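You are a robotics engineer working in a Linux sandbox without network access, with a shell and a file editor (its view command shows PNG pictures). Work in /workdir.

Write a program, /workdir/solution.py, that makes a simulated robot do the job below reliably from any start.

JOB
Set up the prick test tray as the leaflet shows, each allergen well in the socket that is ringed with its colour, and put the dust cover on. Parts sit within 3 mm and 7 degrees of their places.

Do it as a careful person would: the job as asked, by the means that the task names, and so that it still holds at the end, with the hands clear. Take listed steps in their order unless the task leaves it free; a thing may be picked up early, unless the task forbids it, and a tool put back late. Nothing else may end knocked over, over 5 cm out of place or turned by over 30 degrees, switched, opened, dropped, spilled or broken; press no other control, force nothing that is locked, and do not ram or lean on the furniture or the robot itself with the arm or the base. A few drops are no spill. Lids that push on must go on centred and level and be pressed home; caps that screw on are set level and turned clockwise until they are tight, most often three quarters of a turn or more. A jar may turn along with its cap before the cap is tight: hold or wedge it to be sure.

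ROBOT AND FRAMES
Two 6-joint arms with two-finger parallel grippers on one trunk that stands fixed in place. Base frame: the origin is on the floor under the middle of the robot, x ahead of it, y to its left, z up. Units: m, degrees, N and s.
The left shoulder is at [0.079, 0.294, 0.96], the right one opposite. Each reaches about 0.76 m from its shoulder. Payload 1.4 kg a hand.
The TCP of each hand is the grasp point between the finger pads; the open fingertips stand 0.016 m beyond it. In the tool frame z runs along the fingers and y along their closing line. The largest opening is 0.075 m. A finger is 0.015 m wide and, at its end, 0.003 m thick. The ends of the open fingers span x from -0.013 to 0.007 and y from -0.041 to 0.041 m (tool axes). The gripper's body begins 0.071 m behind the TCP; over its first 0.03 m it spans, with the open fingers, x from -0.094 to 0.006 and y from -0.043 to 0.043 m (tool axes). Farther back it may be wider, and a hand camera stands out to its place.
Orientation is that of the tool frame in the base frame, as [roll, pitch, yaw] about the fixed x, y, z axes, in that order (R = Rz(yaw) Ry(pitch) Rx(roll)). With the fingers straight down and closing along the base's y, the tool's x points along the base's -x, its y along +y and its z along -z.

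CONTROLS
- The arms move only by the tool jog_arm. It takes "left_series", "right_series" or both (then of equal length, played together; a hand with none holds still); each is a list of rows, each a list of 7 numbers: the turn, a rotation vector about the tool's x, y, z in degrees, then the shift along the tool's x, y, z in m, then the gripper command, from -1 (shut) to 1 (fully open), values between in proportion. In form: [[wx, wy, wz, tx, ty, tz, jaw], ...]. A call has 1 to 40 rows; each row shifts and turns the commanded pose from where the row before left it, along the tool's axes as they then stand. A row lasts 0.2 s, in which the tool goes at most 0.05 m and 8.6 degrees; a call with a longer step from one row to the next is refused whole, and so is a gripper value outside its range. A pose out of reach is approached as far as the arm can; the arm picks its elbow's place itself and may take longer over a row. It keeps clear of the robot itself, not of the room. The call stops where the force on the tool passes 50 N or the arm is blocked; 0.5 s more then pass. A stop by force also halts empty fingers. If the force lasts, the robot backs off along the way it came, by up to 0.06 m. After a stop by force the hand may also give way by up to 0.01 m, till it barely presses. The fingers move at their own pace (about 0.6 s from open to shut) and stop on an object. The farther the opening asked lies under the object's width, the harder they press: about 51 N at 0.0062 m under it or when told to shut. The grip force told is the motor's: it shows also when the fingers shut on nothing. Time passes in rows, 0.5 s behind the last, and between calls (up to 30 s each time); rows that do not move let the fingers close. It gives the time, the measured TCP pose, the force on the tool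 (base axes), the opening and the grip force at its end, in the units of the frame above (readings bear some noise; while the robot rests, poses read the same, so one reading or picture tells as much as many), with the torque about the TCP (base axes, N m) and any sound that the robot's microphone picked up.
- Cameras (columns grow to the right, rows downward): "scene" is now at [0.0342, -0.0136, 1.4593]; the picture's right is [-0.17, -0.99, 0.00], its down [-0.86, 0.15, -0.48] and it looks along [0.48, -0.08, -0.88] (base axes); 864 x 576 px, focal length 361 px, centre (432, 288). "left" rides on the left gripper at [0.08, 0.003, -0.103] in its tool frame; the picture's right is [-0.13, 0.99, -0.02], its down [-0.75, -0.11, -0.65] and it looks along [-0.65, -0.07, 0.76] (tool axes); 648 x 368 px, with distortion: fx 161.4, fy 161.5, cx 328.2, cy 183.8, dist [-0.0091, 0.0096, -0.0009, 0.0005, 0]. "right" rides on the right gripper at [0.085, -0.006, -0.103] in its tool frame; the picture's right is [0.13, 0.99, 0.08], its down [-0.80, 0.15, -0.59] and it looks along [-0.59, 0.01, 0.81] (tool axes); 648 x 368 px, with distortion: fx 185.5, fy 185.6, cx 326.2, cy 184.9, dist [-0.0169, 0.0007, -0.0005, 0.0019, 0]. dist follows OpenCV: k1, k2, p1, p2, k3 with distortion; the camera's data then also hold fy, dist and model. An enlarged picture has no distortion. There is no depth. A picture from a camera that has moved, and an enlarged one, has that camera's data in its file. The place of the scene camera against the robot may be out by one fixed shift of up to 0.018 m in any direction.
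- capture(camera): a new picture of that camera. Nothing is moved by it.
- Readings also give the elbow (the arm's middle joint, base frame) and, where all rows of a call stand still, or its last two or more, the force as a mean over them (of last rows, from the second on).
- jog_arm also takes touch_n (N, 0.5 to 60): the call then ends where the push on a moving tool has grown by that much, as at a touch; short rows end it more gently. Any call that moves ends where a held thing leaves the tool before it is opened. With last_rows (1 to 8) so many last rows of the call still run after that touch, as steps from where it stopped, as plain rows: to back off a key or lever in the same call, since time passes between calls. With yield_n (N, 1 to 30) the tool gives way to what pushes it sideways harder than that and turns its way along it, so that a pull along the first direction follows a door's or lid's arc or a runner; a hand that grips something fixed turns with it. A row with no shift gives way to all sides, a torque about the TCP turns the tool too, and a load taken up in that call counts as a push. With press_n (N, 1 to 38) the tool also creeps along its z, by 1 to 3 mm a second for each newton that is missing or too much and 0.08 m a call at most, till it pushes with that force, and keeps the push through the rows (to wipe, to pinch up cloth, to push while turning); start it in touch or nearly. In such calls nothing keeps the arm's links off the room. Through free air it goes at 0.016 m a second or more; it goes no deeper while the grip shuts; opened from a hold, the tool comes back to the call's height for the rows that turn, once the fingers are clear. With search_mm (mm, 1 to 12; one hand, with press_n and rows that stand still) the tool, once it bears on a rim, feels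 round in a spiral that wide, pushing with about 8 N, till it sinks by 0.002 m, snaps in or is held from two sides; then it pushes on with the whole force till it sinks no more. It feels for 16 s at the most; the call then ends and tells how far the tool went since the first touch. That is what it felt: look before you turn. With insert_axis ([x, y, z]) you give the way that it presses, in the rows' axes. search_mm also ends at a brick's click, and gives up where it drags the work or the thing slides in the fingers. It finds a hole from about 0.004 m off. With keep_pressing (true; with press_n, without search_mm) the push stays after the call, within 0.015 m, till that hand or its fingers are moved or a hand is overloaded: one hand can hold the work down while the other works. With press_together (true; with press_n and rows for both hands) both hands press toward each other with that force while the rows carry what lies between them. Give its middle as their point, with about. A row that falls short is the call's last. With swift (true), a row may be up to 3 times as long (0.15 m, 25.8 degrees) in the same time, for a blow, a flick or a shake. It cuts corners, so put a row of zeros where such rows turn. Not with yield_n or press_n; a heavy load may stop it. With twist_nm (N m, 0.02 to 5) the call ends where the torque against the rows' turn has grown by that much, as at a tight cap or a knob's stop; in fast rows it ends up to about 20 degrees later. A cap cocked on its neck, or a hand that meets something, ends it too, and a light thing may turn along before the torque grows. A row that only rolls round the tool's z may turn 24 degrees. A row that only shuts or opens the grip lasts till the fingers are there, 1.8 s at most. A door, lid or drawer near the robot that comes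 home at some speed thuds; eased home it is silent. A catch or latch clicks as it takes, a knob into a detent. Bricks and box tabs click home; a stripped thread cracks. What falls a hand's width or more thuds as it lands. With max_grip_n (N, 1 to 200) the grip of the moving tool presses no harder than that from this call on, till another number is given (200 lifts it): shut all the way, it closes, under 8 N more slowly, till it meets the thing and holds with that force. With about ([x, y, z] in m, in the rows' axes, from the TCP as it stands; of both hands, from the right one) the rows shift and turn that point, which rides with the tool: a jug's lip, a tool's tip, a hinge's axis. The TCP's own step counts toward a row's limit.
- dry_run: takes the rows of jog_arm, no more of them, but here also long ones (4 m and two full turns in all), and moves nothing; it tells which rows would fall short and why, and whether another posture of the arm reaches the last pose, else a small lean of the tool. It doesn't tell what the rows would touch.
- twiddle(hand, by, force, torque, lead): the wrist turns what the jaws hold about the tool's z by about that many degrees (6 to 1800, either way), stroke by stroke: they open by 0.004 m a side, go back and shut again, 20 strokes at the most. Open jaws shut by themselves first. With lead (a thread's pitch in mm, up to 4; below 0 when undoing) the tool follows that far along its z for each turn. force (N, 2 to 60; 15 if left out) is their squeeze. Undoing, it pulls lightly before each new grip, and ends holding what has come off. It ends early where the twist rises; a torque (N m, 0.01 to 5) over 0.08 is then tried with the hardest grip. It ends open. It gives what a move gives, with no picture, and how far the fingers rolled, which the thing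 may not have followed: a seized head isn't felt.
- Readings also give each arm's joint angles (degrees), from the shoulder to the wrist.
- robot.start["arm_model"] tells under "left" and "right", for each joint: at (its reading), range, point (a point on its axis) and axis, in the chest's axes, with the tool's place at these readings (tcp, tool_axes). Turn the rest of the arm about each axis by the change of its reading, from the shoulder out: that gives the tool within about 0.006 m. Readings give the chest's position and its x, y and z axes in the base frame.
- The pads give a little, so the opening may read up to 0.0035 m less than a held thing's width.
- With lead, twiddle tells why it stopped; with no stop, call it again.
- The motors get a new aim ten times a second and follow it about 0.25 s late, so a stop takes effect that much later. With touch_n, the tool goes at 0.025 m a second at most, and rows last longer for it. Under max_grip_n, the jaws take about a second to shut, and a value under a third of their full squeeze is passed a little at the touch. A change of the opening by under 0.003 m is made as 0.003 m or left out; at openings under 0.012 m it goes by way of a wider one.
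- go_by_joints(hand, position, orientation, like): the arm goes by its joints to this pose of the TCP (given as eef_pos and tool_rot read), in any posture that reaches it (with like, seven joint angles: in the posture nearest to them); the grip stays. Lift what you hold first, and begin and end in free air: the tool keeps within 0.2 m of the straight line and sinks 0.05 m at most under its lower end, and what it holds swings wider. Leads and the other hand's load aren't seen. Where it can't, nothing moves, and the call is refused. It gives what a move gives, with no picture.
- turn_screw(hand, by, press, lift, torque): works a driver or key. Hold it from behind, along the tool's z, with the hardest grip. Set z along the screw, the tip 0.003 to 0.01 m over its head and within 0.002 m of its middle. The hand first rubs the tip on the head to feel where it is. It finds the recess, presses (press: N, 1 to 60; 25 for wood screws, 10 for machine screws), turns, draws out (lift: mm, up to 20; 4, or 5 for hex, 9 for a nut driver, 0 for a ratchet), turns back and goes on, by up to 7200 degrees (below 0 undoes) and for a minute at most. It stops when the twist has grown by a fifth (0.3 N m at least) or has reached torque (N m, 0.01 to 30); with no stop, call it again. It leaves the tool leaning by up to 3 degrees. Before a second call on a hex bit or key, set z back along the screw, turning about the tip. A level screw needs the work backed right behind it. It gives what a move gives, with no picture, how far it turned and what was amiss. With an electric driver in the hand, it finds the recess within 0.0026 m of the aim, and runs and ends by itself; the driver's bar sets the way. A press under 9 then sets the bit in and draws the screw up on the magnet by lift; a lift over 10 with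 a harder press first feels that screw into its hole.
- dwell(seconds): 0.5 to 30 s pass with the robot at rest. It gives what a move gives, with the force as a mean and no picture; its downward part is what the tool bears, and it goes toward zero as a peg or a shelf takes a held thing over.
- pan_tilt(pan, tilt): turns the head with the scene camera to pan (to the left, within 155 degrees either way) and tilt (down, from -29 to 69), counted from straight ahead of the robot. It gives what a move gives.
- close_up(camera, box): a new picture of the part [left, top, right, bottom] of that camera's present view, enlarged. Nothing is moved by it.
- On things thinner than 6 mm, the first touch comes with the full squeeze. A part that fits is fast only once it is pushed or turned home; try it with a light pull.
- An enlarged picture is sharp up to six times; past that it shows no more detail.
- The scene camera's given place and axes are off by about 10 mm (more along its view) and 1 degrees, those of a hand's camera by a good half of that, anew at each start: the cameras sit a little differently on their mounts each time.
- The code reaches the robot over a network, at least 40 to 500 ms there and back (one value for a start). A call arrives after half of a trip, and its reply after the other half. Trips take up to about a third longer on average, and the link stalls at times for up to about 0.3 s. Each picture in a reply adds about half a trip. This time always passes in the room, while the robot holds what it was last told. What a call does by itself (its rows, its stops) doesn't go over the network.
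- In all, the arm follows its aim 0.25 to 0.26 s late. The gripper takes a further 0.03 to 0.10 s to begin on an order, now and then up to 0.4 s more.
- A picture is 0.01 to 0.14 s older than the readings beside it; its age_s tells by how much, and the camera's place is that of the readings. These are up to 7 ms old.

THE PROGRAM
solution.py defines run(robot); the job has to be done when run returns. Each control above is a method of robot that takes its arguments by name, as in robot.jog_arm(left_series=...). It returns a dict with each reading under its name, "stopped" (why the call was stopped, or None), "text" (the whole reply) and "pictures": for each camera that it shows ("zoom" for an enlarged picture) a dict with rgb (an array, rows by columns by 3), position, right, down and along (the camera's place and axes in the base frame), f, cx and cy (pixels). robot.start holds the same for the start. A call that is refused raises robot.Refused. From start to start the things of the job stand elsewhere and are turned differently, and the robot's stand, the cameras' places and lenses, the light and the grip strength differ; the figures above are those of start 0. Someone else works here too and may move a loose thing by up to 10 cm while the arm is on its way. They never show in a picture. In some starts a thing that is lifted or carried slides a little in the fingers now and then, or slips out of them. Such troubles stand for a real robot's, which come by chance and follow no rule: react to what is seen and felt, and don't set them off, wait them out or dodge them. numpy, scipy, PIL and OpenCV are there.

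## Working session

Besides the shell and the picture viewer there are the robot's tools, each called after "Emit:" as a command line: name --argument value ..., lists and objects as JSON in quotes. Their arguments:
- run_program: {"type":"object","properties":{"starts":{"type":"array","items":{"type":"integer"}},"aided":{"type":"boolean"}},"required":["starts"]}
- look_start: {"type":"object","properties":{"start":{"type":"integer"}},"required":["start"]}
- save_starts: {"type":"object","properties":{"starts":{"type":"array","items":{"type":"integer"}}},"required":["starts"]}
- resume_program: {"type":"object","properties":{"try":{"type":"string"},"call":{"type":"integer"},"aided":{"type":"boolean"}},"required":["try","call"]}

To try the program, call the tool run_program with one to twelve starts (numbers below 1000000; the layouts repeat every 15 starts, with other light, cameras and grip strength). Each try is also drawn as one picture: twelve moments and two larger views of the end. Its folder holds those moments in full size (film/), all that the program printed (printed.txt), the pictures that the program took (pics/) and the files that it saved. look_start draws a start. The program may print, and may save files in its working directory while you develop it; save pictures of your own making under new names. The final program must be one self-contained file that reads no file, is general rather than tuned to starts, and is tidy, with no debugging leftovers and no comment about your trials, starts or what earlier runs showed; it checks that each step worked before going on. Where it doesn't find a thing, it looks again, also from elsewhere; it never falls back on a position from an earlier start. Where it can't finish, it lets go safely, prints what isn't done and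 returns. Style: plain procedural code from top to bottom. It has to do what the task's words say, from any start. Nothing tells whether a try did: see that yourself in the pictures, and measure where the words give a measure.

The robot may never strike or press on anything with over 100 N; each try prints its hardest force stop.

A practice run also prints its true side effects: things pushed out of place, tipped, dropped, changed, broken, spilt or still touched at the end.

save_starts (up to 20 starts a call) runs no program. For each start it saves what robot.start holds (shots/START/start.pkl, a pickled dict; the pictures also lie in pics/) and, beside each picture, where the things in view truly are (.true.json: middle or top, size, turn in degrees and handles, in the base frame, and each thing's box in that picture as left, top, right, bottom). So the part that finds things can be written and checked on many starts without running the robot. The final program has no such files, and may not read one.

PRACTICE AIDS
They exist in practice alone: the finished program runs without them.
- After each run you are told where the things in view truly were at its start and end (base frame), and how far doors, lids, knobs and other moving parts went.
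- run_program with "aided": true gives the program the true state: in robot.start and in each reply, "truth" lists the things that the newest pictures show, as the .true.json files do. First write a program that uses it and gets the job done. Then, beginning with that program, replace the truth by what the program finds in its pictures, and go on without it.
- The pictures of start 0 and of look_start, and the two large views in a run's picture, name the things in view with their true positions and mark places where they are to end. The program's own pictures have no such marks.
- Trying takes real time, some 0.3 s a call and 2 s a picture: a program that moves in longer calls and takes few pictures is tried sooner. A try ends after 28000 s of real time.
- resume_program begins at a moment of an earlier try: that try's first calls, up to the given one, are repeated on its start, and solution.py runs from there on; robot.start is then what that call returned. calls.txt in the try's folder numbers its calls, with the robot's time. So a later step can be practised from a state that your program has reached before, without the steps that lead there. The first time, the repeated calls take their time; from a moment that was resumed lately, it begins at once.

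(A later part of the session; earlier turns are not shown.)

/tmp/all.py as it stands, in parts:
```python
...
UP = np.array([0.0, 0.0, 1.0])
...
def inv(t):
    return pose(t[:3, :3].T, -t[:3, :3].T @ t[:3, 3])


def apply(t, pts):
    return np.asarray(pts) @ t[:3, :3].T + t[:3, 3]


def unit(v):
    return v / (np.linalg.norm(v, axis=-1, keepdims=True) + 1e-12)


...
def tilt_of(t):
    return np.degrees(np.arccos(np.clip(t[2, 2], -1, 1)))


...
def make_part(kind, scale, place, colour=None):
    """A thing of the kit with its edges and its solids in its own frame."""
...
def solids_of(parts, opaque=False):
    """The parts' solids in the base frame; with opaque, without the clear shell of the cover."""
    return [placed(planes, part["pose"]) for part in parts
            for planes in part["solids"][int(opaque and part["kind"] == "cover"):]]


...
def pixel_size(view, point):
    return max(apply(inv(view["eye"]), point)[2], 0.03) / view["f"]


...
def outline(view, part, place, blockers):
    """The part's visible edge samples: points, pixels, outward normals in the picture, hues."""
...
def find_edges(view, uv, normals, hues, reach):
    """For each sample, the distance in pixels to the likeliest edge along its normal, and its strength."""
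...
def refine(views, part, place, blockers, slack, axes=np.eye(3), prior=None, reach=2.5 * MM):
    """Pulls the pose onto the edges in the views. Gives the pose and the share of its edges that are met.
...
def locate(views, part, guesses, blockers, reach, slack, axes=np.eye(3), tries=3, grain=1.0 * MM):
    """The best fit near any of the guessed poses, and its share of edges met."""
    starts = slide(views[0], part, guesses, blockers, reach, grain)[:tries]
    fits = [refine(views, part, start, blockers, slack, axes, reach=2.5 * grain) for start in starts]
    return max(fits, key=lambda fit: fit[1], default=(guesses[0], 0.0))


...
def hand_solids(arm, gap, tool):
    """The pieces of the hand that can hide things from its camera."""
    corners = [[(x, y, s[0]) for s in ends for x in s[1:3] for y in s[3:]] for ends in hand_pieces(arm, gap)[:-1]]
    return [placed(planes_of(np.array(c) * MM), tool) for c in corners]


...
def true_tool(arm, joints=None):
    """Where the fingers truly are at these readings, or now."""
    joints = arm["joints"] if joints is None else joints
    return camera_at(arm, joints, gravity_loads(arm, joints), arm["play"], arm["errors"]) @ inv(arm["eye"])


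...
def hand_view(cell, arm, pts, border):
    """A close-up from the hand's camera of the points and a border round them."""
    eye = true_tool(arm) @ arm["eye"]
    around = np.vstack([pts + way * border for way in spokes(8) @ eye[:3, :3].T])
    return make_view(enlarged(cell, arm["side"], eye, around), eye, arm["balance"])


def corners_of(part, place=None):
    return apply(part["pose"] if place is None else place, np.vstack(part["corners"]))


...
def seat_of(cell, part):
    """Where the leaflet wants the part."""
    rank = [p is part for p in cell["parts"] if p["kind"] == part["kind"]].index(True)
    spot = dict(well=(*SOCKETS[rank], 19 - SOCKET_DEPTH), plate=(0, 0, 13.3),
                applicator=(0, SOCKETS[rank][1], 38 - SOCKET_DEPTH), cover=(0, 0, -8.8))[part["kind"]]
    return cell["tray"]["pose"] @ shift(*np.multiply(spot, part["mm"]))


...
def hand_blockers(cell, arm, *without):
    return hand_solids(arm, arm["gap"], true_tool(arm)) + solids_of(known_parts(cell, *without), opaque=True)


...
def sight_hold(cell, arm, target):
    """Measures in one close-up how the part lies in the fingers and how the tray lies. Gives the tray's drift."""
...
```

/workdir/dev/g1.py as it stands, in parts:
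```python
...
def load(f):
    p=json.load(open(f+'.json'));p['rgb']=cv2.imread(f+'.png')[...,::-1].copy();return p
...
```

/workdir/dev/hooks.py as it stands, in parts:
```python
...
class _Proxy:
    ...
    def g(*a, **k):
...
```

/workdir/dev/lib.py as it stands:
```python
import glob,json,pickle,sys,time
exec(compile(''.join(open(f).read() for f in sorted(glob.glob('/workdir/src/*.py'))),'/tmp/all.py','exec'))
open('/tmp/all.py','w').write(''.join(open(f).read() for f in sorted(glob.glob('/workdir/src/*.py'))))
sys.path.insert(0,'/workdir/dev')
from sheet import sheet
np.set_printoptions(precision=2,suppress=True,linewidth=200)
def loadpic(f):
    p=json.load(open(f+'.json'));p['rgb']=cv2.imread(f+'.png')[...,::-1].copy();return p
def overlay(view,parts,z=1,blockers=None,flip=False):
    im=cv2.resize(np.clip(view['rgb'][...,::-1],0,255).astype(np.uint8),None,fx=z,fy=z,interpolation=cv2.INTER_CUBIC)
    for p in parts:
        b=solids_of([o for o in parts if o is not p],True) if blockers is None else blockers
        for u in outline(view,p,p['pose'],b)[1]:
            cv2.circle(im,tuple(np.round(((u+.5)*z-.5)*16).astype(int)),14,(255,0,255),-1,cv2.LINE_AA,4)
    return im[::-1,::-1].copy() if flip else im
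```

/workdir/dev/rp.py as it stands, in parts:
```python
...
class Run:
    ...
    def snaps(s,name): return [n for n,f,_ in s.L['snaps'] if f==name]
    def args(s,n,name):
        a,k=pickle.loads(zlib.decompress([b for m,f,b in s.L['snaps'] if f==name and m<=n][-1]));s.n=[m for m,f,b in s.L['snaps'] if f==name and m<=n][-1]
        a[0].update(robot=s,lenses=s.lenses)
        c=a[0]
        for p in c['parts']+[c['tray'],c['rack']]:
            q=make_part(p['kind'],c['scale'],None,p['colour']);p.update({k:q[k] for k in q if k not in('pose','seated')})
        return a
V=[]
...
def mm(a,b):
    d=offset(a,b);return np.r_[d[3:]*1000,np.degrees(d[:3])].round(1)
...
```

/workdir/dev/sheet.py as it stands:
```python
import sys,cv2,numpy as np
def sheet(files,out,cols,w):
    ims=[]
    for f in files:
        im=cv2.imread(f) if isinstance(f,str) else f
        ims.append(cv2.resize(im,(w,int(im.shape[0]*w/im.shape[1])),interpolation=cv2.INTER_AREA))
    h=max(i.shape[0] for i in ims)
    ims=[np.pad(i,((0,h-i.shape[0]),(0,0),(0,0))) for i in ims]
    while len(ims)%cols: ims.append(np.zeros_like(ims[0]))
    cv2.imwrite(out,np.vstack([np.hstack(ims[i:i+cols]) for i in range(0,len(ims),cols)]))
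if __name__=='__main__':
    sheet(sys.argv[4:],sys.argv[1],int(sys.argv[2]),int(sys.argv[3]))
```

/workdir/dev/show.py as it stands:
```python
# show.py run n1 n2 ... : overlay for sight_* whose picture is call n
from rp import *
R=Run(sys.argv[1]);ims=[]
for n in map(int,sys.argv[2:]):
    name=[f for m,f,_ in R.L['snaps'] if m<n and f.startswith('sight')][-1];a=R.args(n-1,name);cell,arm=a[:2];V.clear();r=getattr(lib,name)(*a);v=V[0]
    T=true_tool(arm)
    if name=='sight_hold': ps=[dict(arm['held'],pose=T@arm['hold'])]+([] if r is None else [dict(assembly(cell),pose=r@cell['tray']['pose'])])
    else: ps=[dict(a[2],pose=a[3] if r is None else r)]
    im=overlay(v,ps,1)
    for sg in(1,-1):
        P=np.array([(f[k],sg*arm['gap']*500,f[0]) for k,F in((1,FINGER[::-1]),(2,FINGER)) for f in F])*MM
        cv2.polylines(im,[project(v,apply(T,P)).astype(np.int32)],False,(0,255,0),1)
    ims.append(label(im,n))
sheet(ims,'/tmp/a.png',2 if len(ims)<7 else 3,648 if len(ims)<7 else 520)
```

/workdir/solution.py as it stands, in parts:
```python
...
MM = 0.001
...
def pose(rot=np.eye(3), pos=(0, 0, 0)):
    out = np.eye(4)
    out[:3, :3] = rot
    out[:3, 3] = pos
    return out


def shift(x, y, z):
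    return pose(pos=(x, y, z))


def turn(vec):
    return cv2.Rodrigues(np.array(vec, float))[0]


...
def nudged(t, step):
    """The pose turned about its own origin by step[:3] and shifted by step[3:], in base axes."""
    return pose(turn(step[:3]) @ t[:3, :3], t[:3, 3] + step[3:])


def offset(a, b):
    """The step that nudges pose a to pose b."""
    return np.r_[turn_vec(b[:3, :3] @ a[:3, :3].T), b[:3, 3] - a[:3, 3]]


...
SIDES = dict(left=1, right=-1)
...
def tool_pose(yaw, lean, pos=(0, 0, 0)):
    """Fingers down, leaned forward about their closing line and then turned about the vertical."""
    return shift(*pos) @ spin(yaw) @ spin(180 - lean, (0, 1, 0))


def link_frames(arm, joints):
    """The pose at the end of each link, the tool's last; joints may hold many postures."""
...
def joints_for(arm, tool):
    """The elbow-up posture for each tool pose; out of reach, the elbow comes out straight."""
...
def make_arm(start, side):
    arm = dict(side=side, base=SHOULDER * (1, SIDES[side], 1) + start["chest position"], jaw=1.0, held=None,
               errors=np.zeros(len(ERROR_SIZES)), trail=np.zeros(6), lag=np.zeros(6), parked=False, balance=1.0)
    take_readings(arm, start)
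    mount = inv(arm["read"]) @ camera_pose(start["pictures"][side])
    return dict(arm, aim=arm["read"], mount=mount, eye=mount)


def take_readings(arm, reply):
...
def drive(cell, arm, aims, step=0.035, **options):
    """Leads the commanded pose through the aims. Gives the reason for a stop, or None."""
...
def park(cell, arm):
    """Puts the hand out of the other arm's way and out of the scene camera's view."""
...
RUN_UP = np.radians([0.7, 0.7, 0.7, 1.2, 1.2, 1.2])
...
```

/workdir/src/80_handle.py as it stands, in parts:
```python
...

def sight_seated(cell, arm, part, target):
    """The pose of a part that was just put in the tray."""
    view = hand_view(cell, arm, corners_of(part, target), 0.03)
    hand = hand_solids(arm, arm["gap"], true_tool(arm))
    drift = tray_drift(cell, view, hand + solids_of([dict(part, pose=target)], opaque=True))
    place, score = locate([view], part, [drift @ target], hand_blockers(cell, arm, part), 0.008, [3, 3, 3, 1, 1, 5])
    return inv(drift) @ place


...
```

```bash
cd /workdir/dev && cat > j2.py <<'EOF'
from rp import *
import re
X=[];Y=[]
for nm in('013_start3','013_start2','013_start8'):
    R=Run(nm);S=R.L['start'];arms={s:make_arm(S,s) for s in SIDES};D={}
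    for i,(f,k,r) in enumerate(R.calls):
        if f=='go_by_joints': arms[k['hand']]['aim']=tool_pose(0,0,k['position'])
        if f=='jog_arm':
            s=[x for x in k if x.endswith('series')][0];a=arms[s[:-7]]
            for row in k[s]: a['aim']=a['aim']@pose(turn(np.radians(row[:3])),row[3:6])
            take_readings(a,r);D[i+1]=(a['aim'],a['read'])
    sh=0
    for l in R.L['lines']:
        m=re.match(r' *(\d+) +approach x(\d)',l)
        if m and int(m[2])>1:
            n,c=int(m[1]),int(m[2]);E=np.array([offset(*D[j]) for j in range(n-c+1,n+1)]);E=np.c_[E[:,3:]*1000,np.degrees(E[:,:3])]
            P=np.array([np.r_[D[j][0][:3,3]*1000,Rotation.from_matrix(D[j][0][:3,:3]).as_euler('xyz',True)] for j in range(n-c+1,n+1)])
            X+=[(P[j],P[j+1]) for j in range(c-1)];Y+=list(np.diff(E,axis=0))
            if c==4 and sh<4 and nm[-1]=='3': sh+=1;print(np.c_[P,E])
X=np.array(X);Y=np.array(Y);print('std',Y.std(0)/1.414)
for q in(.5,1,2):
    Q=np.round(X/q)*q-X;Q=Q[:,1]-Q[:,0];print(q,[round(np.corrcoef(Q[:,k],Y[:,k])[0,1],2) for k in range(3)])
d=X[:,1]-X[:,0];print('vs dcmd',[np.polyfit(d[:,k],Y[:,k],1)[0].round(2) for k in range(3)])
EOF
python3 j2.py
cat > exp5.py <<'EOF'

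import pickle
def run(robot):
    cell=dict(robot=robot,lenses=robot.start['pictures'],arms={s:make_arm(robot.start,s) for s in SIDES})
    for arm in cell['arms'].values(): park(cell,arm)
    arm=cell['arms']['left'];T=tool_pose(-20,20,(.49,.05,.88));drive(cell,arm,[shift(0,0,.03)@T]);rng=np.random.default_rng(0);L={}
    np.set_printoptions(precision=2,suppress=True,linewidth=200)
    M=dict(quad=(26*np.linspace(1,0,9)**2,(1,1,.6,.3,.1),0),c3=(np.arange(15,-1,-3),(1,),0),c15=([15,10,6,4.5,3,1.5,0],(1,),0),c6=([18,12,6,0],(1,),0),one=([15,0],(1,),0),
           slant=([15,10,5,0],(),1),norun=(np.arange(15,-1,-3),(),0),wait=([15,10,5,0,0,0,0],(1,),0))
    for name,(lv,ru,sl) in M.items():
        E=[];L[name]=[]
        for i in range(12):
            t=nudged(T,np.r_[np.radians(rng.uniform(-.5,.5,3)),rng.uniform(-.002,.002,3)])
            line=joints_for(arm,np.array([shift(0,0,z*MM)@t for z in lv]));side=np.where(line[-1]-line[0]>-.003,RUN_UP,-RUN_UP)
            line=line-sl*np.linspace(1.5,0,len(line))[:,None]*side
            drive(cell,arm,link_frames(arm,np.vstack([line[0]-np.outer(ru,side),line]))[-1])
            e=offset(arm['aim'],arm['read']);E.append(np.r_[e[3:]*1000,np.degrees(e[:3])]);L[name].append((arm['aim'],arm['read']))
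        print(name,np.mean(E,0),np.std(E,0))
    pickle.dump(L,open('log.pkl','wb'));robot.pan_tilt(pan=120,tilt=0)
EOF
cd ..; cat src/*.py dev/exp5.py > solution.py
```

```text
[[ 521.6    82.08  789.65 -179.82   -1.61  -99.69    0.2    -0.28    3.65    0.31   -0.58   -0.1 ]
 [ 521.71   81.18  790.15  179.79   -1.66  -99.88    0.09    0.22    2.35    0.15   -0.04   -0.02]
 [ 522.27   80.88  792.24 -179.66   -1.51  -99.99    0.13    0.02    3.46    0.38   -0.23    0.1 ]
 [ 521.64   80.6   790.31 -179.84   -1.61 -100.15    0.16    0.3     3.09    0.26   -0.3    -0.05]]
[[ 523.19   81.6   791.85  179.96   -1.68  -99.93   -0.09    0.5     2.15    0.39   -0.01   -0.17]
 [ 522.78   81.74  792.7  -179.82   -1.69  -99.77    0.12   -0.44    3.      0.25   -0.27   -0.13]
 [ 522.12   82.28  791.14  179.83   -1.59  -99.76   -0.02    0.02    4.56    0.42   -0.45    0.07]
 [ 522.2    82.06  789.5   179.67   -1.7   -99.94    0.1     0.54    3.3     0.34   -0.4     0.15]]
[[525.59  46.68 790.39 177.84  29.84  79.82  -0.89   0.82   2.71   0.36   0.08   0.1 ]
 [525.81  45.1  790.69 177.75  29.7   79.36   0.49   0.2    2.61   0.38  -0.12  -0.04]
 [524.73  45.61 791.24 177.87  29.76  79.44   0.07   0.19   3.66   0.33  -0.21  -0.16]
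 [524.72  45.8  789.47 178.1   29.74  79.69   0.28   1.1    2.43   0.03  -0.09   0.16]]
[[ 515.86   19.97  791.74  179.05   32.54 -133.08    0.94    0.53    2.76    0.26    0.04    0.31]
 [ 515.95   19.98  793.48  179.21   32.71 -133.05    1.15    1.72    5.62    0.35   -0.2     0.21]
 [ 515.58   18.37  789.54  179.31   32.32 -132.99   -0.28    0.23    4.16   -0.04    0.28    0.1 ]
 [ 517.74   19.66  792.    179.54   33.05 -132.84   -0.44   -0.16    2.9     0.03    0.25    0.17]]
std [0.65 0.58 1.06 0.13 0.15 0.13]
0.5 [np.float64(0.05), np.float64(0.05), np.float64(-0.03)]
1 [np.float64(-0.12), np.float64(0.08), np.float64(0.06)]
2 [np.float64(0.07), np.float64(-0.07), np.float64(0.04)]
vs dcmd [np.float64(0.28), np.float64(0.21), np.float64(0.21)]
```

Emit:
run_program --starts '[3]'

```text
start 3: the program ran to its end; ended at 227 s after 100 calls; force stops 0; side effects: none; picture: runs/014_start3/film.png
truly, at the start (base frame, m): allergen well middle [0.312, 0.325, 0.748], turned -96.0 degrees; allergen well middle [0.579, 0.049, 0.756], turned -89.0 degrees; allergen well middle [0.281, 0.185, 0.748], turned -68.0 degrees; allergen well middle [0.55, 0.206, 0.756], turned 2.0 degrees; allergen well middle [0.265, -0.08, 0.748], turned -37.0 degrees; allergen well middle [0.289, 0.282, 0.748], turned 68.0 degrees; allergen well middle [0.281, 0.121, 0.748], turned -118.0 degrees; allergen well middle [0.304, 0.097, 0.756], turned 153.0 degrees; allergen well middle [0.331, 0.186, 0.756], turned 43.0 degrees; allergen well middle [0.369, 0.208, 0.756], turned 115.0 degrees; guide plate middle [0.366, 0.039, 0.762], turned 70.0 degrees; twin applicator middle [0.364, -0.115, 0.765], turned 175.0 degrees; twin applicator middle [0.397,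 -0.119, 0.765], turned 175.0 degrees; twin applicator middle [0.431, -0.122, 0.765], turned 175.0 degrees; twin applicator middle [0.464, -0.125, 0.765], turned 175.0 degrees; twin applicator middle [0.498, -0.128, 0.765], turned 173.0 degrees
truly, at the end (base frame, m): allergen well middle [0.312, 0.325, 0.748], turned -96.0 degrees; allergen well middle [0.579, 0.049, 0.756], turned -89.0 degrees; allergen well middle [0.281, 0.185, 0.748], turned -68.0 degrees; allergen well middle [0.55, 0.206, 0.756], turned 2.0 degrees; allergen well middle [0.265, -0.08, 0.748], turned -37.0 degrees; allergen well middle [0.289, 0.282, 0.748], turned 68.0 degrees; allergen well middle [0.281, 0.121, 0.748], turned -118.0 degrees; allergen well middle [0.304, 0.097, 0.756], turned 153.0 degrees; allergen well middle [0.331, 0.186, 0.756], turned 43.0 degrees; allergen well middle [0.369, 0.208, 0.756], turned 115.0 degrees; guide plate middle [0.366, 0.039, 0.762], turned 70.0 degrees; twin applicator middle [0.364, -0.115, 0.765], turned 175.0 degrees; twin applicator middle [0.397, -0.119, 0.765], turned 175.0 degrees; twin applicator middle [0.431, -0.122, 0.765], turned 175.0 degrees; twin applicator middle [0.464, -0.125, 0.765], turned 175.0 degrees; twin applicator middle [0.498, -0.128, 0.765], turned 173.0 degrees
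quad [ 0.19 -0.6   4.29  0.11 -0.34  0.12] [0.58 0.38 0.83 0.16 0.17 0.14]
c3 [ 0.16 -1.46  5.4   0.08 -0.26  0.08] [0.43 0.54 1.11 0.1  0.12 0.13]
c15 [ 0.73 -1.15  5.36  0.08 -0.19  0.13] [0.58 0.44 1.68 0.12 0.18 0.11]
c6 [ 1.27 -1.13  6.15  0.06 -0.23  0.08] [0.61 0.45 1.01 0.1  0.12 0.1 ]
one [ 1.87 -0.66  6.79  0.07 -0.28  0.09] [0.89 0.73 2.73 0.13 0.24 0.13]
slant [ 1.19 -1.97  7.42  0.03 -0.44  0.04] [0.59 0.7  1.02 0.16 0.13 0.13]
norun [ 1.63 -0.76  5.72  0.14 -0.02 -0.  ] [0.52 0.72 1.45 0.14 0.18 0.14]
wait [ 2.13 -1.45  7.62  0.18 -0.27  0.11] [0.54 0.47 1.19 0.09 0.17 0.1 ]
```

```bash
cd /workdir/dev && cat > j3.py <<'EOF'
from lib import *
L=pickle.load(open('../runs/014_start3/log.pkl','rb'));arm=dict(base=np.array([.06,.3,.96]))
for k in('c15','one','wait'):
    print(k)
    for a,r in L[k]:
        e=offset(a,r);q=np.degrees(joints_for(arm,a));print((a[:3,3]*1000).round(1),np.r_[e[3:]*1000].round(1),np.degrees(e[:3]),'| q',q[:4],'err',np.degrees(joints_for(arm,r))-q)
EOF
python3 j3.py
```

```text
c15
[491.3  49.7 881.3] [ 1.2 -1.9  5.9] [ 0.   -0.38  0.12] | q [-30.34  45.52  63.3   51.77] err [-0.19  0.06 -1.39  1.02 -0.29 -0.23]
[490.6  49.1 880.8] [-0.4 -0.9  1. ] [0.23 0.23 0.12] | q [-30.42  44.68  65.    50.25] err [-0.15  0.37 -0.92  0.88 -0.16 -0.22]
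[488.2  49.5 879.7] [ 0.1 -1.1  5.4] [-0.02 -0.1   0.04] | q [-30.87  44.43  65.65  50.18] err [-0.13 -0.08 -1.08  1.07 -0.09 -0.15]
[489.2  49.1 881.5] [ 0.5 -1.5  5.8] [ 0.2  -0.23  0.36] | q [-30.56  45.25  63.73  51.76] err [-0.24  0.11 -1.5   1.34 -0.47 -0.47]
[492.   49.3 878.7] [ 0.8 -1.2  6.2] [-0.1  -0.33  0.19] | q [-30.57  45.7   63.59  51.2 ] err [-0.1  -0.16 -1.07  0.92 -0.18 -0.25]
[491.8  51.7 881. ] [ 0.9 -1.4  5.3] [ 0.08 -0.16 -0.03] | q [-30.28  45.57  63.27  51.93] err [-0.14  0.18 -1.51  1.24 -0.17 -0.06]
[490.7  50.9 878.7] [ 0.5 -1.2  3.3] [0.17 0.06 0.16] | q [-30.52  44.88  65.08  50.28] err [-0.13  0.36 -1.41  1.2  -0.21 -0.24]
[490.3  48.8 880.1] [ 0.6 -1.1  6.8] [ 0.05 -0.28  0.1 ] | q [-30.5   45.46  63.69  51.47] err [-0.14 -0.11 -1.32  1.22 -0.26 -0.17]
[490.3  48.  881.1] [ 0.3 -0.3  4.4] [ 0.34 -0.25  0.23] | q [-30.78  44.8   64.71  50.5 ] err [-0.17 -0.03 -0.95  0.95 -0.53 -0.23]
[488.8  50.7 878.8] [ 1.1 -1.9  7. ] [-0.04 -0.25 -0.05] | q [-30.63  44.86  65.04  50.72] err [-0.16  0.09 -1.72  1.4  -0.13 -0.07]
[488.3  50.  881. ] [ 1.6 -0.8  5.9] [ 0.01 -0.13  0.17] | q [-30.62  44.59  65.04  50.85] err [-0.02  0.23 -1.74  1.41 -0.14 -0.15]
[490.9  48.4 879.6] [ 1.6 -0.7  7.2] [ 0.03 -0.42  0.1 ] | q [-30.52  45.01  64.69  50.34] err [-0.06 -0.11 -1.4   1.16 -0.28 -0.07]
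one
[488.3  49.9 879.7] [ 0.4  0.3 -0.1] [ 0.19  0.31 -0.09] | q [-30.71  44.12  66.21  49.66] err [ 0.05  0.47 -0.84  0.73  0.04  0.14]
[491.7  50.7 881.3] [ 2.3 -0.5  9.5] [ 0.02 -0.49 -0.09] | q [-30.27  45.16  63.98  51.17] err [-0.01 -0.07 -1.98  1.62 -0.23  0.16]
[490.8  50.3 881.3] [ 3.4 -0.6  8.7] [-0.15 -0.49  0.3 ] | q [-30.51  45.29  63.73  51.53] err [ 0.09  0.14 -2.14  1.51 -0.18 -0.15]
[489.4  48.7 879.6] [1.6 0.9 3.7] [ 0.21 -0.19 -0.03] | q [-30.64  45.26  64.15  51.22] err [ 0.09  0.09 -1.    0.84 -0.22  0.21]
[488.5  50.9 879.1] [2.7 0.1 9.1] [ 0.03 -0.26  0.25] | q [-30.59  44.49  65.64  50.26] err [ 0.11  0.17 -2.33  1.96 -0.2  -0.08]
[489.9  51.6 878.3] [ 2.4 -1.4  8.6] [ 0.07 -0.49  0.07] | q [-30.18  44.85  65.18  50.44] err [-0.11  0.1  -2.06  1.58 -0.34 -0.07]
[490.7  49.5 879.3] [ 2.7 -1.   8. ] [-0.23 -0.46  0.29] | q [-30.6   45.06  64.63  50.55] err [ 0.04  0.01 -1.75  1.25 -0.12 -0.22]
[488.1  48.7 881.5] [ 0.4 -0.8  5.2] [0.05 0.01 0.19] | q [-30.95  44.52  65.06  50.72] err [-0.07  0.13 -1.41  1.34 -0.12 -0.24]
[490.2  48.  880.9] [ 1.8 -1.5  9. ] [ 0.17 -0.44  0.08] | q [-30.76  45.39  63.66  51.45] err [-0.18  0.13 -2.24  1.83 -0.44 -0.13]
[488.3  49.  880.3] [ 2.2 -0.8  6.6] [ 0.08 -0.15 -0.01] | q [-30.75  44.86  64.69  51.01] err [ 0.    0.39 -2.17  1.69 -0.13  0.06]
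[488.6  50.4 880.8] [ 1.8 -1.5  8. ] [ 0.09 -0.27  0.04] | q [-30.44  44.89  64.51  51.31] err [-0.12  0.24 -2.22  1.79 -0.25 -0.08]
[491.6  49.4 879. ] [ 0.9 -1.3  5.2] [ 0.25 -0.41  0.12] | q [-30.4   44.97  64.91  50.1 ] err [-0.23 -0.   -1.15  0.94 -0.52 -0.18]
wait
[491.9  51.6 881.8] [ 1.8 -1.   7.8] [ 0.3  -0.23  0.28] | q [-30.07  44.72  64.67  50.63] err [-0.14  0.35 -2.38  1.98 -0.49 -0.27]
[490.6  49.  881.7] [ 2.9 -1.2  8.3] [-0.06 -0.46  0.24] | q [-30.61  45.19  63.82  51.39] err [-0.02  0.22 -2.19  1.56 -0.26 -0.18]
[488.7  49.2 880.3] [ 2.1 -0.4  6.4] [ 0.31 -0.15  0.07] | q [-30.59  44.9   64.63  50.99] err [-0.04  0.44 -2.22  1.81 -0.35  0.02]
[491.   50.5 879.3] [ 2.2 -1.4  8.8] [ 0.26 -0.33 -0.06] | q [-30.37  44.38  65.91  49.42] err [-0.15  0.3  -2.49  2.04 -0.39  0.06]
[491.1  51.3 879. ] [ 2.5 -1.7  7.4] [ 0.19 -0.24 -0.03] | q [-30.38  45.09  64.61  50.72] err [-0.13  0.55 -2.62  1.96 -0.3   0.  ]
[490.   48.8 881.1] [ 2.8 -1.3  6.3] [ 0.21 -0.07  0.17] | q [-30.57  44.51  65.23  50.14] err [-0.05  0.75 -2.75  2.05 -0.28 -0.13]
[490.4  50.9 878.6] [ 1.4 -2.1  8.4] [ 0.09 -0.2   0.2 ] | q [-30.53  44.9   65.07  50.37] err [-0.2   0.3  -2.42  2.02 -0.3  -0.31]
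[491.6  49.8 879.6] [ 1.1 -1.8  8. ] [ 0.15 -0.42  0.13] | q [-30.32  45.39  63.96  51.05] err [-0.24  0.01 -1.79  1.51 -0.45 -0.24]
[489.1  51.4 879.1] [ 2.7 -1.2  6.2] [ 0.2  -0.26  0.12] | q [-30.4   44.09  66.4   49.49] err [-0.08  0.51 -2.28  1.65 -0.35 -0.08]
[491.6  48.7 878.6] [ 2.3 -2.2  8.2] [ 0.15 -0.29  0.11] | q [-30.59  45.64  63.74  51.09] err [-0.18  0.51 -2.73  2.06 -0.36 -0.18]
[488.7  51.2 878.1] [ 1.5 -1.5  5.8] [0.24 0.05 0.07] | q [-30.42  43.81  67.16  48.78] err [-0.13  0.59 -2.37  1.95 -0.24 -0.12]
[489.4  48.9 879.1] [ 2.3 -1.7 10. ] [ 0.18 -0.63  0.09] | q [-30.61  44.8   65.13  50.29] err [-0.21  0.02 -2.23  1.77 -0.55 -0.11]
```

```bash
cd /workdir && for n in 8 2; do grep -B1 -A3 "  lower" runs/013_start$n/log.txt | grep -v "^--\|lift" | sed 's/dhold.*drift/drift/;s/  */ /g' | cut -c1-150 | paste - - - - | awk -F'\t' '{sub(/.*miss/,"miss",$1); sub(/drift.*miss/,"miss",$3); print $1,"|",$2,"|",$3,"|",$4}' | head -10; done
```

```text
miss [-0.8 -2. 19.2 0.2 0.2 -0.3] |  83 lower [-0.6 -1.8 16.8 0.1 -0. -0.1] F [-1.3 -0.1 9.6] |  84 hold well=0.73 tray=0.81 miss [-0.2 -1.1 17.6 -0.1 0.1 -0. ] |  87 seated tray=0.78 well=0.33 [-4.3 5.4 -3.9 -1.2 0. 0. ]
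miss [ 1.1 -2.1 19.2 -0.7 -0.1 0.3] |  116 lower [ 0.2 -1.5 15.6 -0.6 -0.3 0.1] F [0.2 0.3 7.7] |  117 hold well=0.74 tray=0.79 miss [ 1. -1.9 16.3 -0.7 -0.4 -0.1] |  120 seated tray=0.75 well=0.24 [ 1.1 6. -7.1 1.1 -0.1 0. ]
miss [ 1. -0.2 19.9 -0.1 -0.3 -0.1] |  134 lower [ 0.5 0.1 3.7 0.1 -0.3 -0.1] F [-0.5 -0.4 2.2] |  135 hold well=0.67 tray=0.61 miss [ 0.9 0.8 3.5 0.4 -0.7 -0.1] |  138 seated tray=0.68 well=0.73 [ 0.7 0.6 1.6 -0.3 -0.8 0. ]
miss [ 0.5 0.3 19. 0.1 0.1 0.4] |  151 lower [-0.7 0.5 0.7 -0.1 -0.1 -0.1] F [-0.5 0.6 1.1] |  152 hold well=0.73 tray=0.75 miss [-0.2 0.4 0.7 -0. -0.1 -0.2] |  155 seated tray=0.76 well=0.79 [-0.3 0.1 0.4 -0.4 0.1 -0. ]
miss [-0.2 0.6 20.5 0. -0. -0.3] |  174 lower [ 1. 0.1 15.9 -0.2 -0.6 0.3] F [1. 1.3 7.1] |  175 hold well=0.78 tray=0.85 miss [ 1.7 0.1 16.4 -0.1 -0.6 0.3] |  178 seated tray=0.83 well=0.52 [-1.4 -0.3 -1.2 2.2 -1.9 0. ]
miss [-0.1 0.4 19.8 -0. -0.1 -0.2] |  195 lower [ 0.6 -0.4 1.6 -0.4 0.3 -0.2] F [-0.3 0.9 3.5] |  196 hold well=0.70 tray=0.44 miss [-0.2 -1.4 1.7 -0.7 1.4 -0.3] |  199 seated tray=0.43 well=0.80 [ 0.3 -0.2 0.8 0.8 -0.1 -0. ]
miss [-0.8 0.4 18.4 -0. 0.3 0.6] |  218 lower [-0.4 0.3 0.7 -0. 0.1 -0.3] F [0.8 0.2 1.7] |  219 hold well=0.79 tray=0.51 miss [ 0.1 2.1 1.3 0.1 -0.2 -0.5] |  222 seated tray=0.57 well=0.72 [-0. 0.9 0.3 0.5 -0.4 -0. ]
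miss [-0.4 -0.3 19.3 -0.1 0.1 -0.2] |  239 lower [-0. 0.4 3. 0.2 0. -0.2] F [-1.1 0.4 1.3] |  240 hold well=0.86 tray=0.77 miss [ 0.9 1.4 3.9 2. -1.8 -0.2] |  243 seated tray=0.77 well=0.83 [-0.2 0.3 2.5 -1.3 0.4 -0. ]
miss [-1.1 -0.8 17.6 0.3 0.3 0.1] |  274 lower [-0.8 -1. 15.8 0.1 0.3 0.1] F [-1.9 1.1 7.7] |  275 hold well=0.72 tray=0.60 miss [ 0.1 -1. 17. 0.1 0.1 0.1] |  278 seated tray=0.61 well=0.32 [-1. 3.4 -4.3 -0.7 1.3 -0. ]
miss [ 0.6 -0.8 19. -0.1 0.1 -0.1] |  85 lower [ 0.5 0. 13.6 0.3 -0.2 -0.1] F [-1. -2.5 9.2] |  86 hold well=0.78 tray=0.81 miss [ 0.6 -0.5 14.8 0.1 -0.3 -0.2] |  89 seated tray=0.80 well=0.70 [-0. -0.2 -0.1 0.6 -0.5 0. ]
miss [ 1. 0.2 21.1 -0.3 0.1 -0.1] |  108 lower [ 0.6 0.8 2.8 -0.2 -0. -0.1] F [-3.1 1.4 0.9] |  109 hold well=0.78 tray=0.82 miss [-0. 1.5 0.7 0.2 -0.3 -0.1] |  112 seated tray=0.85 well=0.76 [ 0.2 -0. 0.3 -0.6 0.4 0. ]
miss [-0.4 -1.1 19.1 -0.3 -0.1 -0.2] |  141 lower [ 3.3 -3.8 16. -1. -1.1 -0.2] F [ 3.3 -1.3 5.2] |  142 hold well=0.79 tray=0.87 miss [ 4. -3.5 15.9 -1.3 -0.8 -0.2] |  145 seated tray=0.88 well=0.77 [ 0.2 -0. 0.2 -0.9 -0.4 0. ]
miss [-0.4 -0.3 20.7 0.1 0. -0. ] |  178 lower [ 1.4 -1.3 17.1 -0.3 -0.5 -0. ] F [-1.6 0.9 4. ] |  179 hold well=0.80 tray=0.83 miss [ 0.9 -2.6 14.6 -0.9 -0.6 -0. ] |  182 seated tray=0.89 well=0.81 [-0.2 -0.1 -0.3 -1.1 -0.4 0. ]
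miss [ 0.5 -0.8 20.8 -0.2 -0.2 -0.1] |  198 lower [ 4.9 -4.5 15.8 -1.4 -1.3 -0.3] F [-0.2 -0.8 3.3] |  199 hold well=0.85 tray=0.85 miss [ 5.4 -4.7 15.9 -1.4 -1.2 -0.3] |  202 seated tray=0.84 well=0.23 [-8.8 -4. 6.4 -1.3 1.8 -0. ]
miss [ 0.4 0.3 19.1 -0.2 0.6 -0. ] |  219 lower [ 1.1 0.1 16. -0.6 -0. 0. ] F [-3.4 3.2 9.1] |  220 hold well=0.83 tray=0.80 miss [ 0.5 -0.2 15.2 -0.8 0.1 0.1] |  223 seated tray=0.82 well=0.84 [-0.2 0.1 0.2 -1.1 0.2 -0. ]
miss [ 0.3 -0.2 20.4 0.1 0.2 -0.1] |  244 lower [ 0.4 -0.1 4.2 -0.2 -0.3 -0.2] F [-0.4 0.9 3.6] |  245 hold well=0.80 tray=0.79 miss [ 0.3 0.5 3.2 -0.2 -0.2 -0.1] |  248 seated tray=0.81 well=0.73 [ 0.6 0.3 1.3 -1.3 -0.1 -0. ]
miss [-1.2 -0.9 18.9 -0.1 -0.1 -0.1] |  278 lower [ 0.4 -1. 4.9 -0.3 -0.7 -0.1] F [-0.7 -0.1 3.4] |  279 hold well=0.84 tray=0.80 miss [ 1.5 0.3 3.5 -0.3 -1.4 -0. ] |  282 seated tray=0.76 well=0.82 [ 1.5 0.1 3.3 -1.9 -0.7 -0. ]
miss [-0.3 -2. 20.4 -0.1 -0.1 -0.5] |  313 lower [ 4.3 -2.6 19.7 -0.4 -1.9 -0.2] F [-0.1 -2. 5.6] |  314 hold well=0.86 tray=0.55 miss [ 5. -2.3 20.7 -0.4 -1.8 -0.2] |  317 seated tray=0.54 well=0.24 [-0.1 4.7 1.5 -1.3 0.5 -0. ]
miss [ 0.1 -0.7 22.3 -0. -0.2 0. ] |  340 lower [-0.3 -1.3 3.8 -0.4 0.1 -0. ] F [ 0.1 -0.4 0.4] |  341 hold well=0.66 tray=0.48 miss [-1.2 0.5 1.9 -2.6 8.4 -0.1] |  344 seated tray=0.57 well=0.81 [ 0.1 0.2 -0. -0.1 -0.6 0. ]
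```

```bash
cd /workdir/dev && cat > b1.py <<'EOF'
from rp import *
for nm in sys.argv[1:]:
    R=Run(nm);rows=[]
    last=[r['truth'] for f,k,r in R.calls if r and r.get('truth')]
    c=R.args(9999,'sight_hold')[0];seats=np.array([seat_of(c,p)[:3,3] for p in c['parts'][:10]]);d={}
    for T in last:
        for t in T:
            if t['name']=='allergen well' and t['tilt']<3:
                k=np.argmin(np.linalg.norm(seats-t['centre'],axis=1));e=np.array(t['centre'])-seats[k]
                if np.linalg.norm(e[:2])<.007 and abs(e[2])<.008: d[k]=e
    A=np.array([np.r_[1,(seats[k]-seats.mean(0))[1]] for k in d]);W=np.linalg.lstsq(A,np.array(list(d.values())),rcond=None)[0];print(nm,len(d),W[0]*1000,W[1]*100)
    for n in R.snaps('sight_hold'):
        a=R.args(n,'sight_hold');cell,arm,target=a[:3]
        if arm['held']['kind']!='well': break
        dr=lib.sight_hold(*a)
        if dr is None: continue
        T=true_tool(arm);P=inv(dr)@T@arm['hold'];p=P[:3,3]+np.r_[1,(P[:3,3]-seats.mean(0))[1]]@W
        tr=min([t for t in R.calls[n][2]['truth'] if t['name']=='allergen well'],key=lambda t:np.linalg.norm(p-t['centre']),default=None)
        if tr is None or np.linalg.norm(p-tr['centre'])>.008: continue
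        e=T[:3,:3].T@(p-tr['centre'])*1000;ray=unit(arm['eye'][:3,3]-arm['hold'][:3,3]);ax=T[:3,:3].T@np.cross(UP,P[:3,2])
        rows.append([e@ray,e@np.cross((0,1,0),ray),e[1],np.degrees(ax[1]),tilt_of(P),tr['tilt']])
    print(len(rows),'toward cam, perp, y, pitch, tilt, true tilt',np.mean(rows,0),np.std(rows,0))
EOF
python3 b1.py 013_start3 013_start2 013_start8; python3 show.py 013_start8 84 175 189 196
```

```text
013_start3 10 [ 1.31  3.16 -4.02] [-0.47  0.02  0.01]
49 toward cam, perp, y, pitch, tilt, true tilt [ 1.05 -0.26 -0.01 -0.02  0.46  0.41] [0.8  0.41 0.32 0.49 0.4  0.49]
013_start2 8 [ 6.16 -0.92  1.87] [ 0.81  0.04 -0.  ]
48 toward cam, perp, y, pitch, tilt, true tilt [ 1.56 -0.08  0.06  0.05  0.7   0.69] [1.56 0.37 0.35 1.39 1.28 0.58]
013_start8 1 [-6.95 -0.14  4.45] [-0.04 -0.    0.03]
40 toward cam, perp, y, pitch, tilt, true tilt [ 2.12  0.18  0.58 -0.03  0.89  0.7 ] [1.01 0.54 0.44 1.3  1.1  0.9 ]
```

View /tmp/a.png

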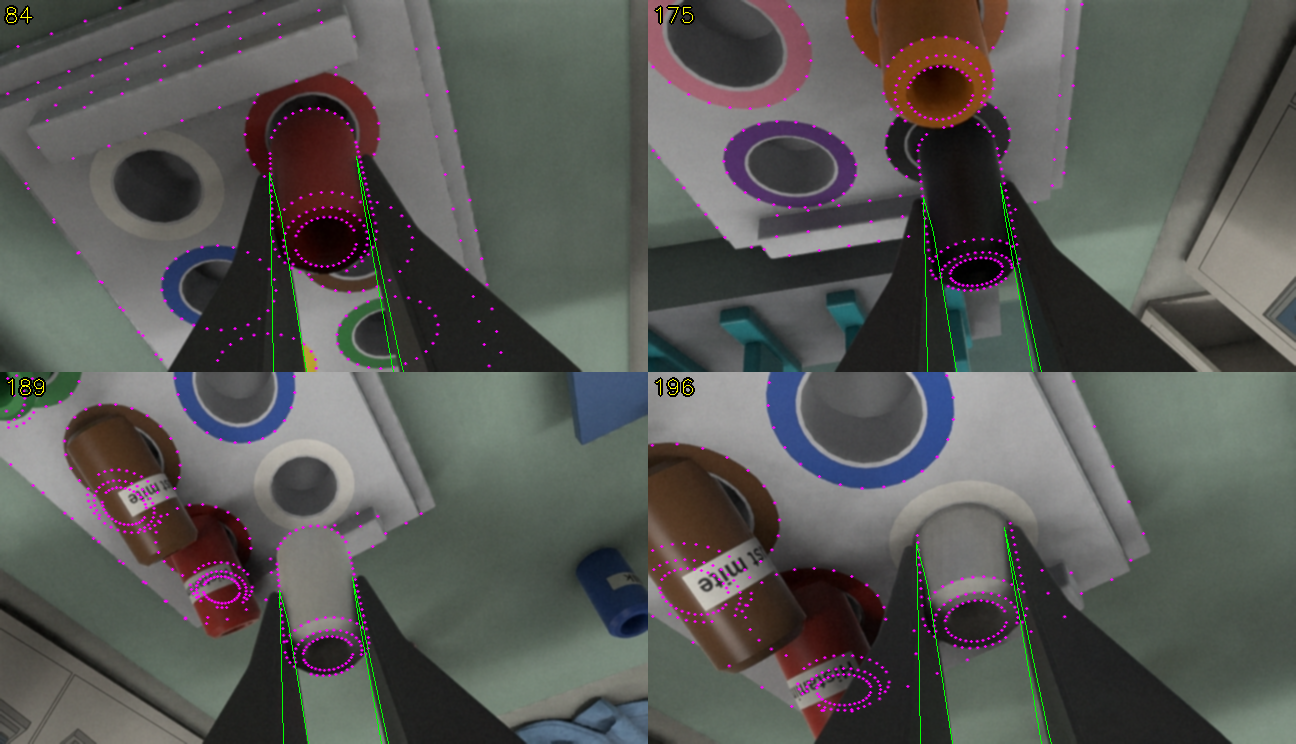

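```bash
cd /workdir/dev
cat > f1.py <<'EOF'
# fit shape parameters: mean signed edge offsets per feature, from saved hand views
from rp import *
import collections
data=collections.defaultdict(list)
for nm in sys.argv[1:]:
    R=Run(nm)
    for n in R.snaps('sight_seated'):
        a=R.args(n,'sight_seated');cell,arm,part,target=a[:4]
        if part['kind']!='well': continue
        v=lib.hand_view(cell,arm,corners_of(part,target),.03);hand=hand_solids(arm,arm['gap'],true_tool(arm))
        tr=cell['tray'];P,sc=locate([v],tr,[tr['pose']],hand+solids_of([p for p in cell['parts'] if p['seated']]+[dict(part,pose=target)]),.008,[.15,.15,.4,3,3,1.5])
        if sc<.75: continue
        t=P@inv(tr['pose'])@target;B=lib.hand_blockers(cell,arm,part);t,s=refine([v],part,t,B,[.05,.05,.05,2,2,.01])
        if s>.65: data['seated'].append((v,part,t,B,cell['scale']))
pickle.dump(data,open('/tmp/f1.pkl','wb'));print(len(data['seated']))
acc=collections.defaultdict(list)
for v,part,t,B,s in data['seated']:
    pts,uv,nr,h=outline(v,part,t,B);sz=pixel_size(v,t[:3,3]);d,w=find_edges(v,uv,nr,h,.9*MM/sz);L=apply(inv(t),pts)/part['mm'];e=apply(inv(t),v['eye'][:3,3])
    for l,dd,ww in zip(L,d*sz/part['mm'],w):
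        c=unit(l[:2])@unit(e[:2]);r=round(np.hypot(*l[:2]),1);z=round(l[2],1) if abs(l[2])>15.1 or r<7 else 0
        acc[(r,z,'near' if c>.6 else 'far' if c<-.6 else 'side')].append((dd,ww))
for k in sorted(acc):
    A=np.array(acc[k]);g=A[:,1]>.03
    if g.sum()>5: print(float(k[0]),float(k[1]),k[2],len(A),'found %.2f'%g.mean(),'offset %.2f'%np.median(A[g,0]),'iqr %.2f'%np.subtract(*np.percentile(A[g,0],(75,25))))
EOF
python3 f1.py 013_start3 013_start2 013_start8
```

```text
23
5.9 19.0 far 213 found 1.00 offset 0.07 iqr 0.25
5.9 19.0 near 208 found 1.00 offset -0.09 iqr 0.08
5.9 19.0 side 226 found 1.00 offset -0.14 iqr 0.13
8.0 19.0 far 166 found 0.99 offset 0.09 iqr 0.11
8.0 19.0 near 213 found 0.82 offset -0.09 iqr 0.15
8.0 19.0 side 251 found 0.83 offset 0.15 iqr 0.16
10.0 0.0 side 432 found 0.99 offset 0.00 iqr 0.30
10.0 17.0 far 75 found 0.97 offset -0.02 iqr 0.18
10.0 17.0 near 183 found 0.97 offset -0.03 iqr 0.06
10.0 17.0 side 206 found 0.95 offset -0.06 iqr 0.14
```

```bash
cd /workdir/dev && cat > f2.py <<'EOF'
from rp import *
import collections
data=[]
for nm in sys.argv[1:]:
    R=Run(nm);last=[r['truth'] for f,k,r in R.calls if r and r.get('truth')]
    c=R.args(9999,'sight_hold')[0];seats=np.array([seat_of(c,p)[:3,3] for p in c['parts'][:10]]);d={}
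    for T in last:
        for t in T:
            if t['name']=='allergen well' and t['tilt']<3:
                k=np.argmin(np.linalg.norm(seats-t['centre'],axis=1));e=np.array(t['centre'])-seats[k]
                if np.linalg.norm(e[:2])<.011 and abs(e[2])<.008: d[k]=e
    A=np.array([np.r_[1,(seats[k]-seats.mean(0))[1]] for k in d]);W=np.linalg.lstsq(A,np.array(list(d.values())),rcond=None)[0]
    for n in R.snaps('sight_hold'):
        a=R.args(n,'sight_hold');cell,arm,target=a[:3]
        if arm['held']['kind']!='well': break
        V.clear();dr=lib.sight_hold(*a)
        if dr is None: continue
        T=true_tool(arm);P=inv(dr)@T@arm['hold'];p=P[:3,3]+np.r_[1,(P[:3,3]-seats.mean(0))[1]]@W
        tr=min([t for t in R.calls[n][2]['truth'] if t['name']=='allergen well'],key=lambda t:np.linalg.norm(p-t['centre']),default=None)
        if tr is None or np.linalg.norm(p-tr['centre'])>.008 or tr['tilt']>1 or P[2,3]-target[2,3]<.015: continue
        v=dict(V[0],rgb=V[0]['rgb'].astype(np.float16))
        data.append((v,arm['held'],pose(pos=(T@arm['hold'])[:3,3]+tr['centre']-p),T,dict(arm,held=None),nm,n))
pickle.dump(data,open('/tmp/f2.pkl','wb'));print(len(data))
EOF
python3 f2.py 013_start3 013_start2 013_start8
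cat > f3.py <<'EOF'
from lib import *
import collections
data=pickle.load(open('/tmp/f2.pkl','rb'));acc=collections.defaultdict(list);E=collections.defaultdict(list)
for v,part,t,T,arm,nm,n in data:
    v=dict(v,rgb=v['rgb'].astype(np.float32));part=make_part('well',part['mm']*1000,None,part['colour']);B=hand_solids(arm,arm['gap'],T)
    ray=unit(v['eye'][:3,3]-t[:3,3]);ax=np.c_[np.cross(T[:3,1],ray),T[:3,1],ray]
    p,s=refine([v],part,t,B,[3,8,3,4,1.5,4],T[:3,:3]);E[part['colour']].append(np.r_[(p-t)[:3,3]@ax*1000,np.degrees(np.cross(UP,p[:3,2])@T[:3,1])])
    t,s=refine([v],part,t,B,[.3,.02,.3,1,1,.01],ax)
    pts,uv,nr,h=outline(v,part,t,B);sz=pixel_size(v,t[:3,3]);d,w=find_edges(v,uv,nr,h,1.2*MM/sz);L=apply(inv(t),pts)/part['mm'];e=apply(inv(t),v['eye'][:3,3])
    for l,dd,ww in zip(L,d*sz/part['mm'],w):
        c=unit(l[:2])@unit(e[:2]);r=round(np.hypot(*l[:2]),1);z=round(l[2],1) if abs(l[2])>15.1 or r<7 else np.sign(l[2])
        acc[(r,z,'near' if c>.6 else 'far' if c<-.6 else 'side')].append((dd,ww))
for k in sorted(acc):
    A=np.array(acc[k]);g=A[:,1]>.03
    if g.sum()>5: print(float(k[0]),float(k[1]),k[2],len(A),'found %.2f'%g.mean(),'offset %.2f'%np.median(A[g,0]),'iqr %.2f'%np.subtract(*np.percentile(A[g,0],(75,25))))
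for k in E: print(k,np.mean(E[k],0),np.std(E[k],0))
EOF
python3 f3.py
```

```text
109
5.9 19.0 far 971 found 0.98 offset 0.07 iqr 0.45
5.9 19.0 near 1047 found 1.00 offset -0.05 iqr 0.13
5.9 19.0 side 932 found 0.98 offset -0.04 iqr 0.35
8.0 -19.0 near 208 found 0.89 offset 0.06 iqr 0.41
8.0 19.0 far 878 found 1.00 offset 0.07 iqr 0.23
8.0 19.0 near 971 found 0.97 offset -0.05 iqr 0.13
8.0 19.0 side 983 found 0.96 offset 0.13 iqr 0.26
10.0 -17.0 near 765 found 0.96 offset 0.23 iqr 0.23
10.0 -17.0 side 359 found 0.89 offset 0.08 iqr 0.25
10.0 -1.0 side 1033 found 1.00 offset -0.07 iqr 0.28
10.0 1.0 side 195 found 1.00 offset 0.00 iqr 0.19
10.0 17.0 far 251 found 1.00 offset -0.06 iqr 0.22
10.0 17.0 near 883 found 0.86 offset -0.06 iqr 0.12
10.0 17.0 side 157 found 0.87 offset 0.04 iqr 0.28
red [-0.09  0.35  1.43 -0.12] [0.29 0.35 1.22 0.46]
brown [-0.25  0.28  1.16 -0.36] [0.39 0.3  0.79 0.42]
green [-0.13  0.28  1.01 -0.08] [0.46 0.34 0.65 0.66]
orange [-0.13  0.15  0.32 -0.27] [0.41 0.39 1.05 0.28]
black [ 0.08 -0.47  0.67 -0.2 ] [0.44 0.53 1.15 0.53]
white [ 0.32 -0.05  1.74 -0.17] [0.41 0.28 0.29 0.32]
blue [ 0.11 -0.05  1.25 -0.19] [0.49 0.12 0.39 0.2 ]
yellow [-0.16 -0.16  2.45 -0.  ] [0.25 0.38 1.14 0.38]
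pink [-0.04 -0.39  2.45 -0.01] [0.24 0.33 1.25 0.26]
purple [-0.04 -0.26  1.02 -0.09] [0.82 0.39 0.82 0.66]
```

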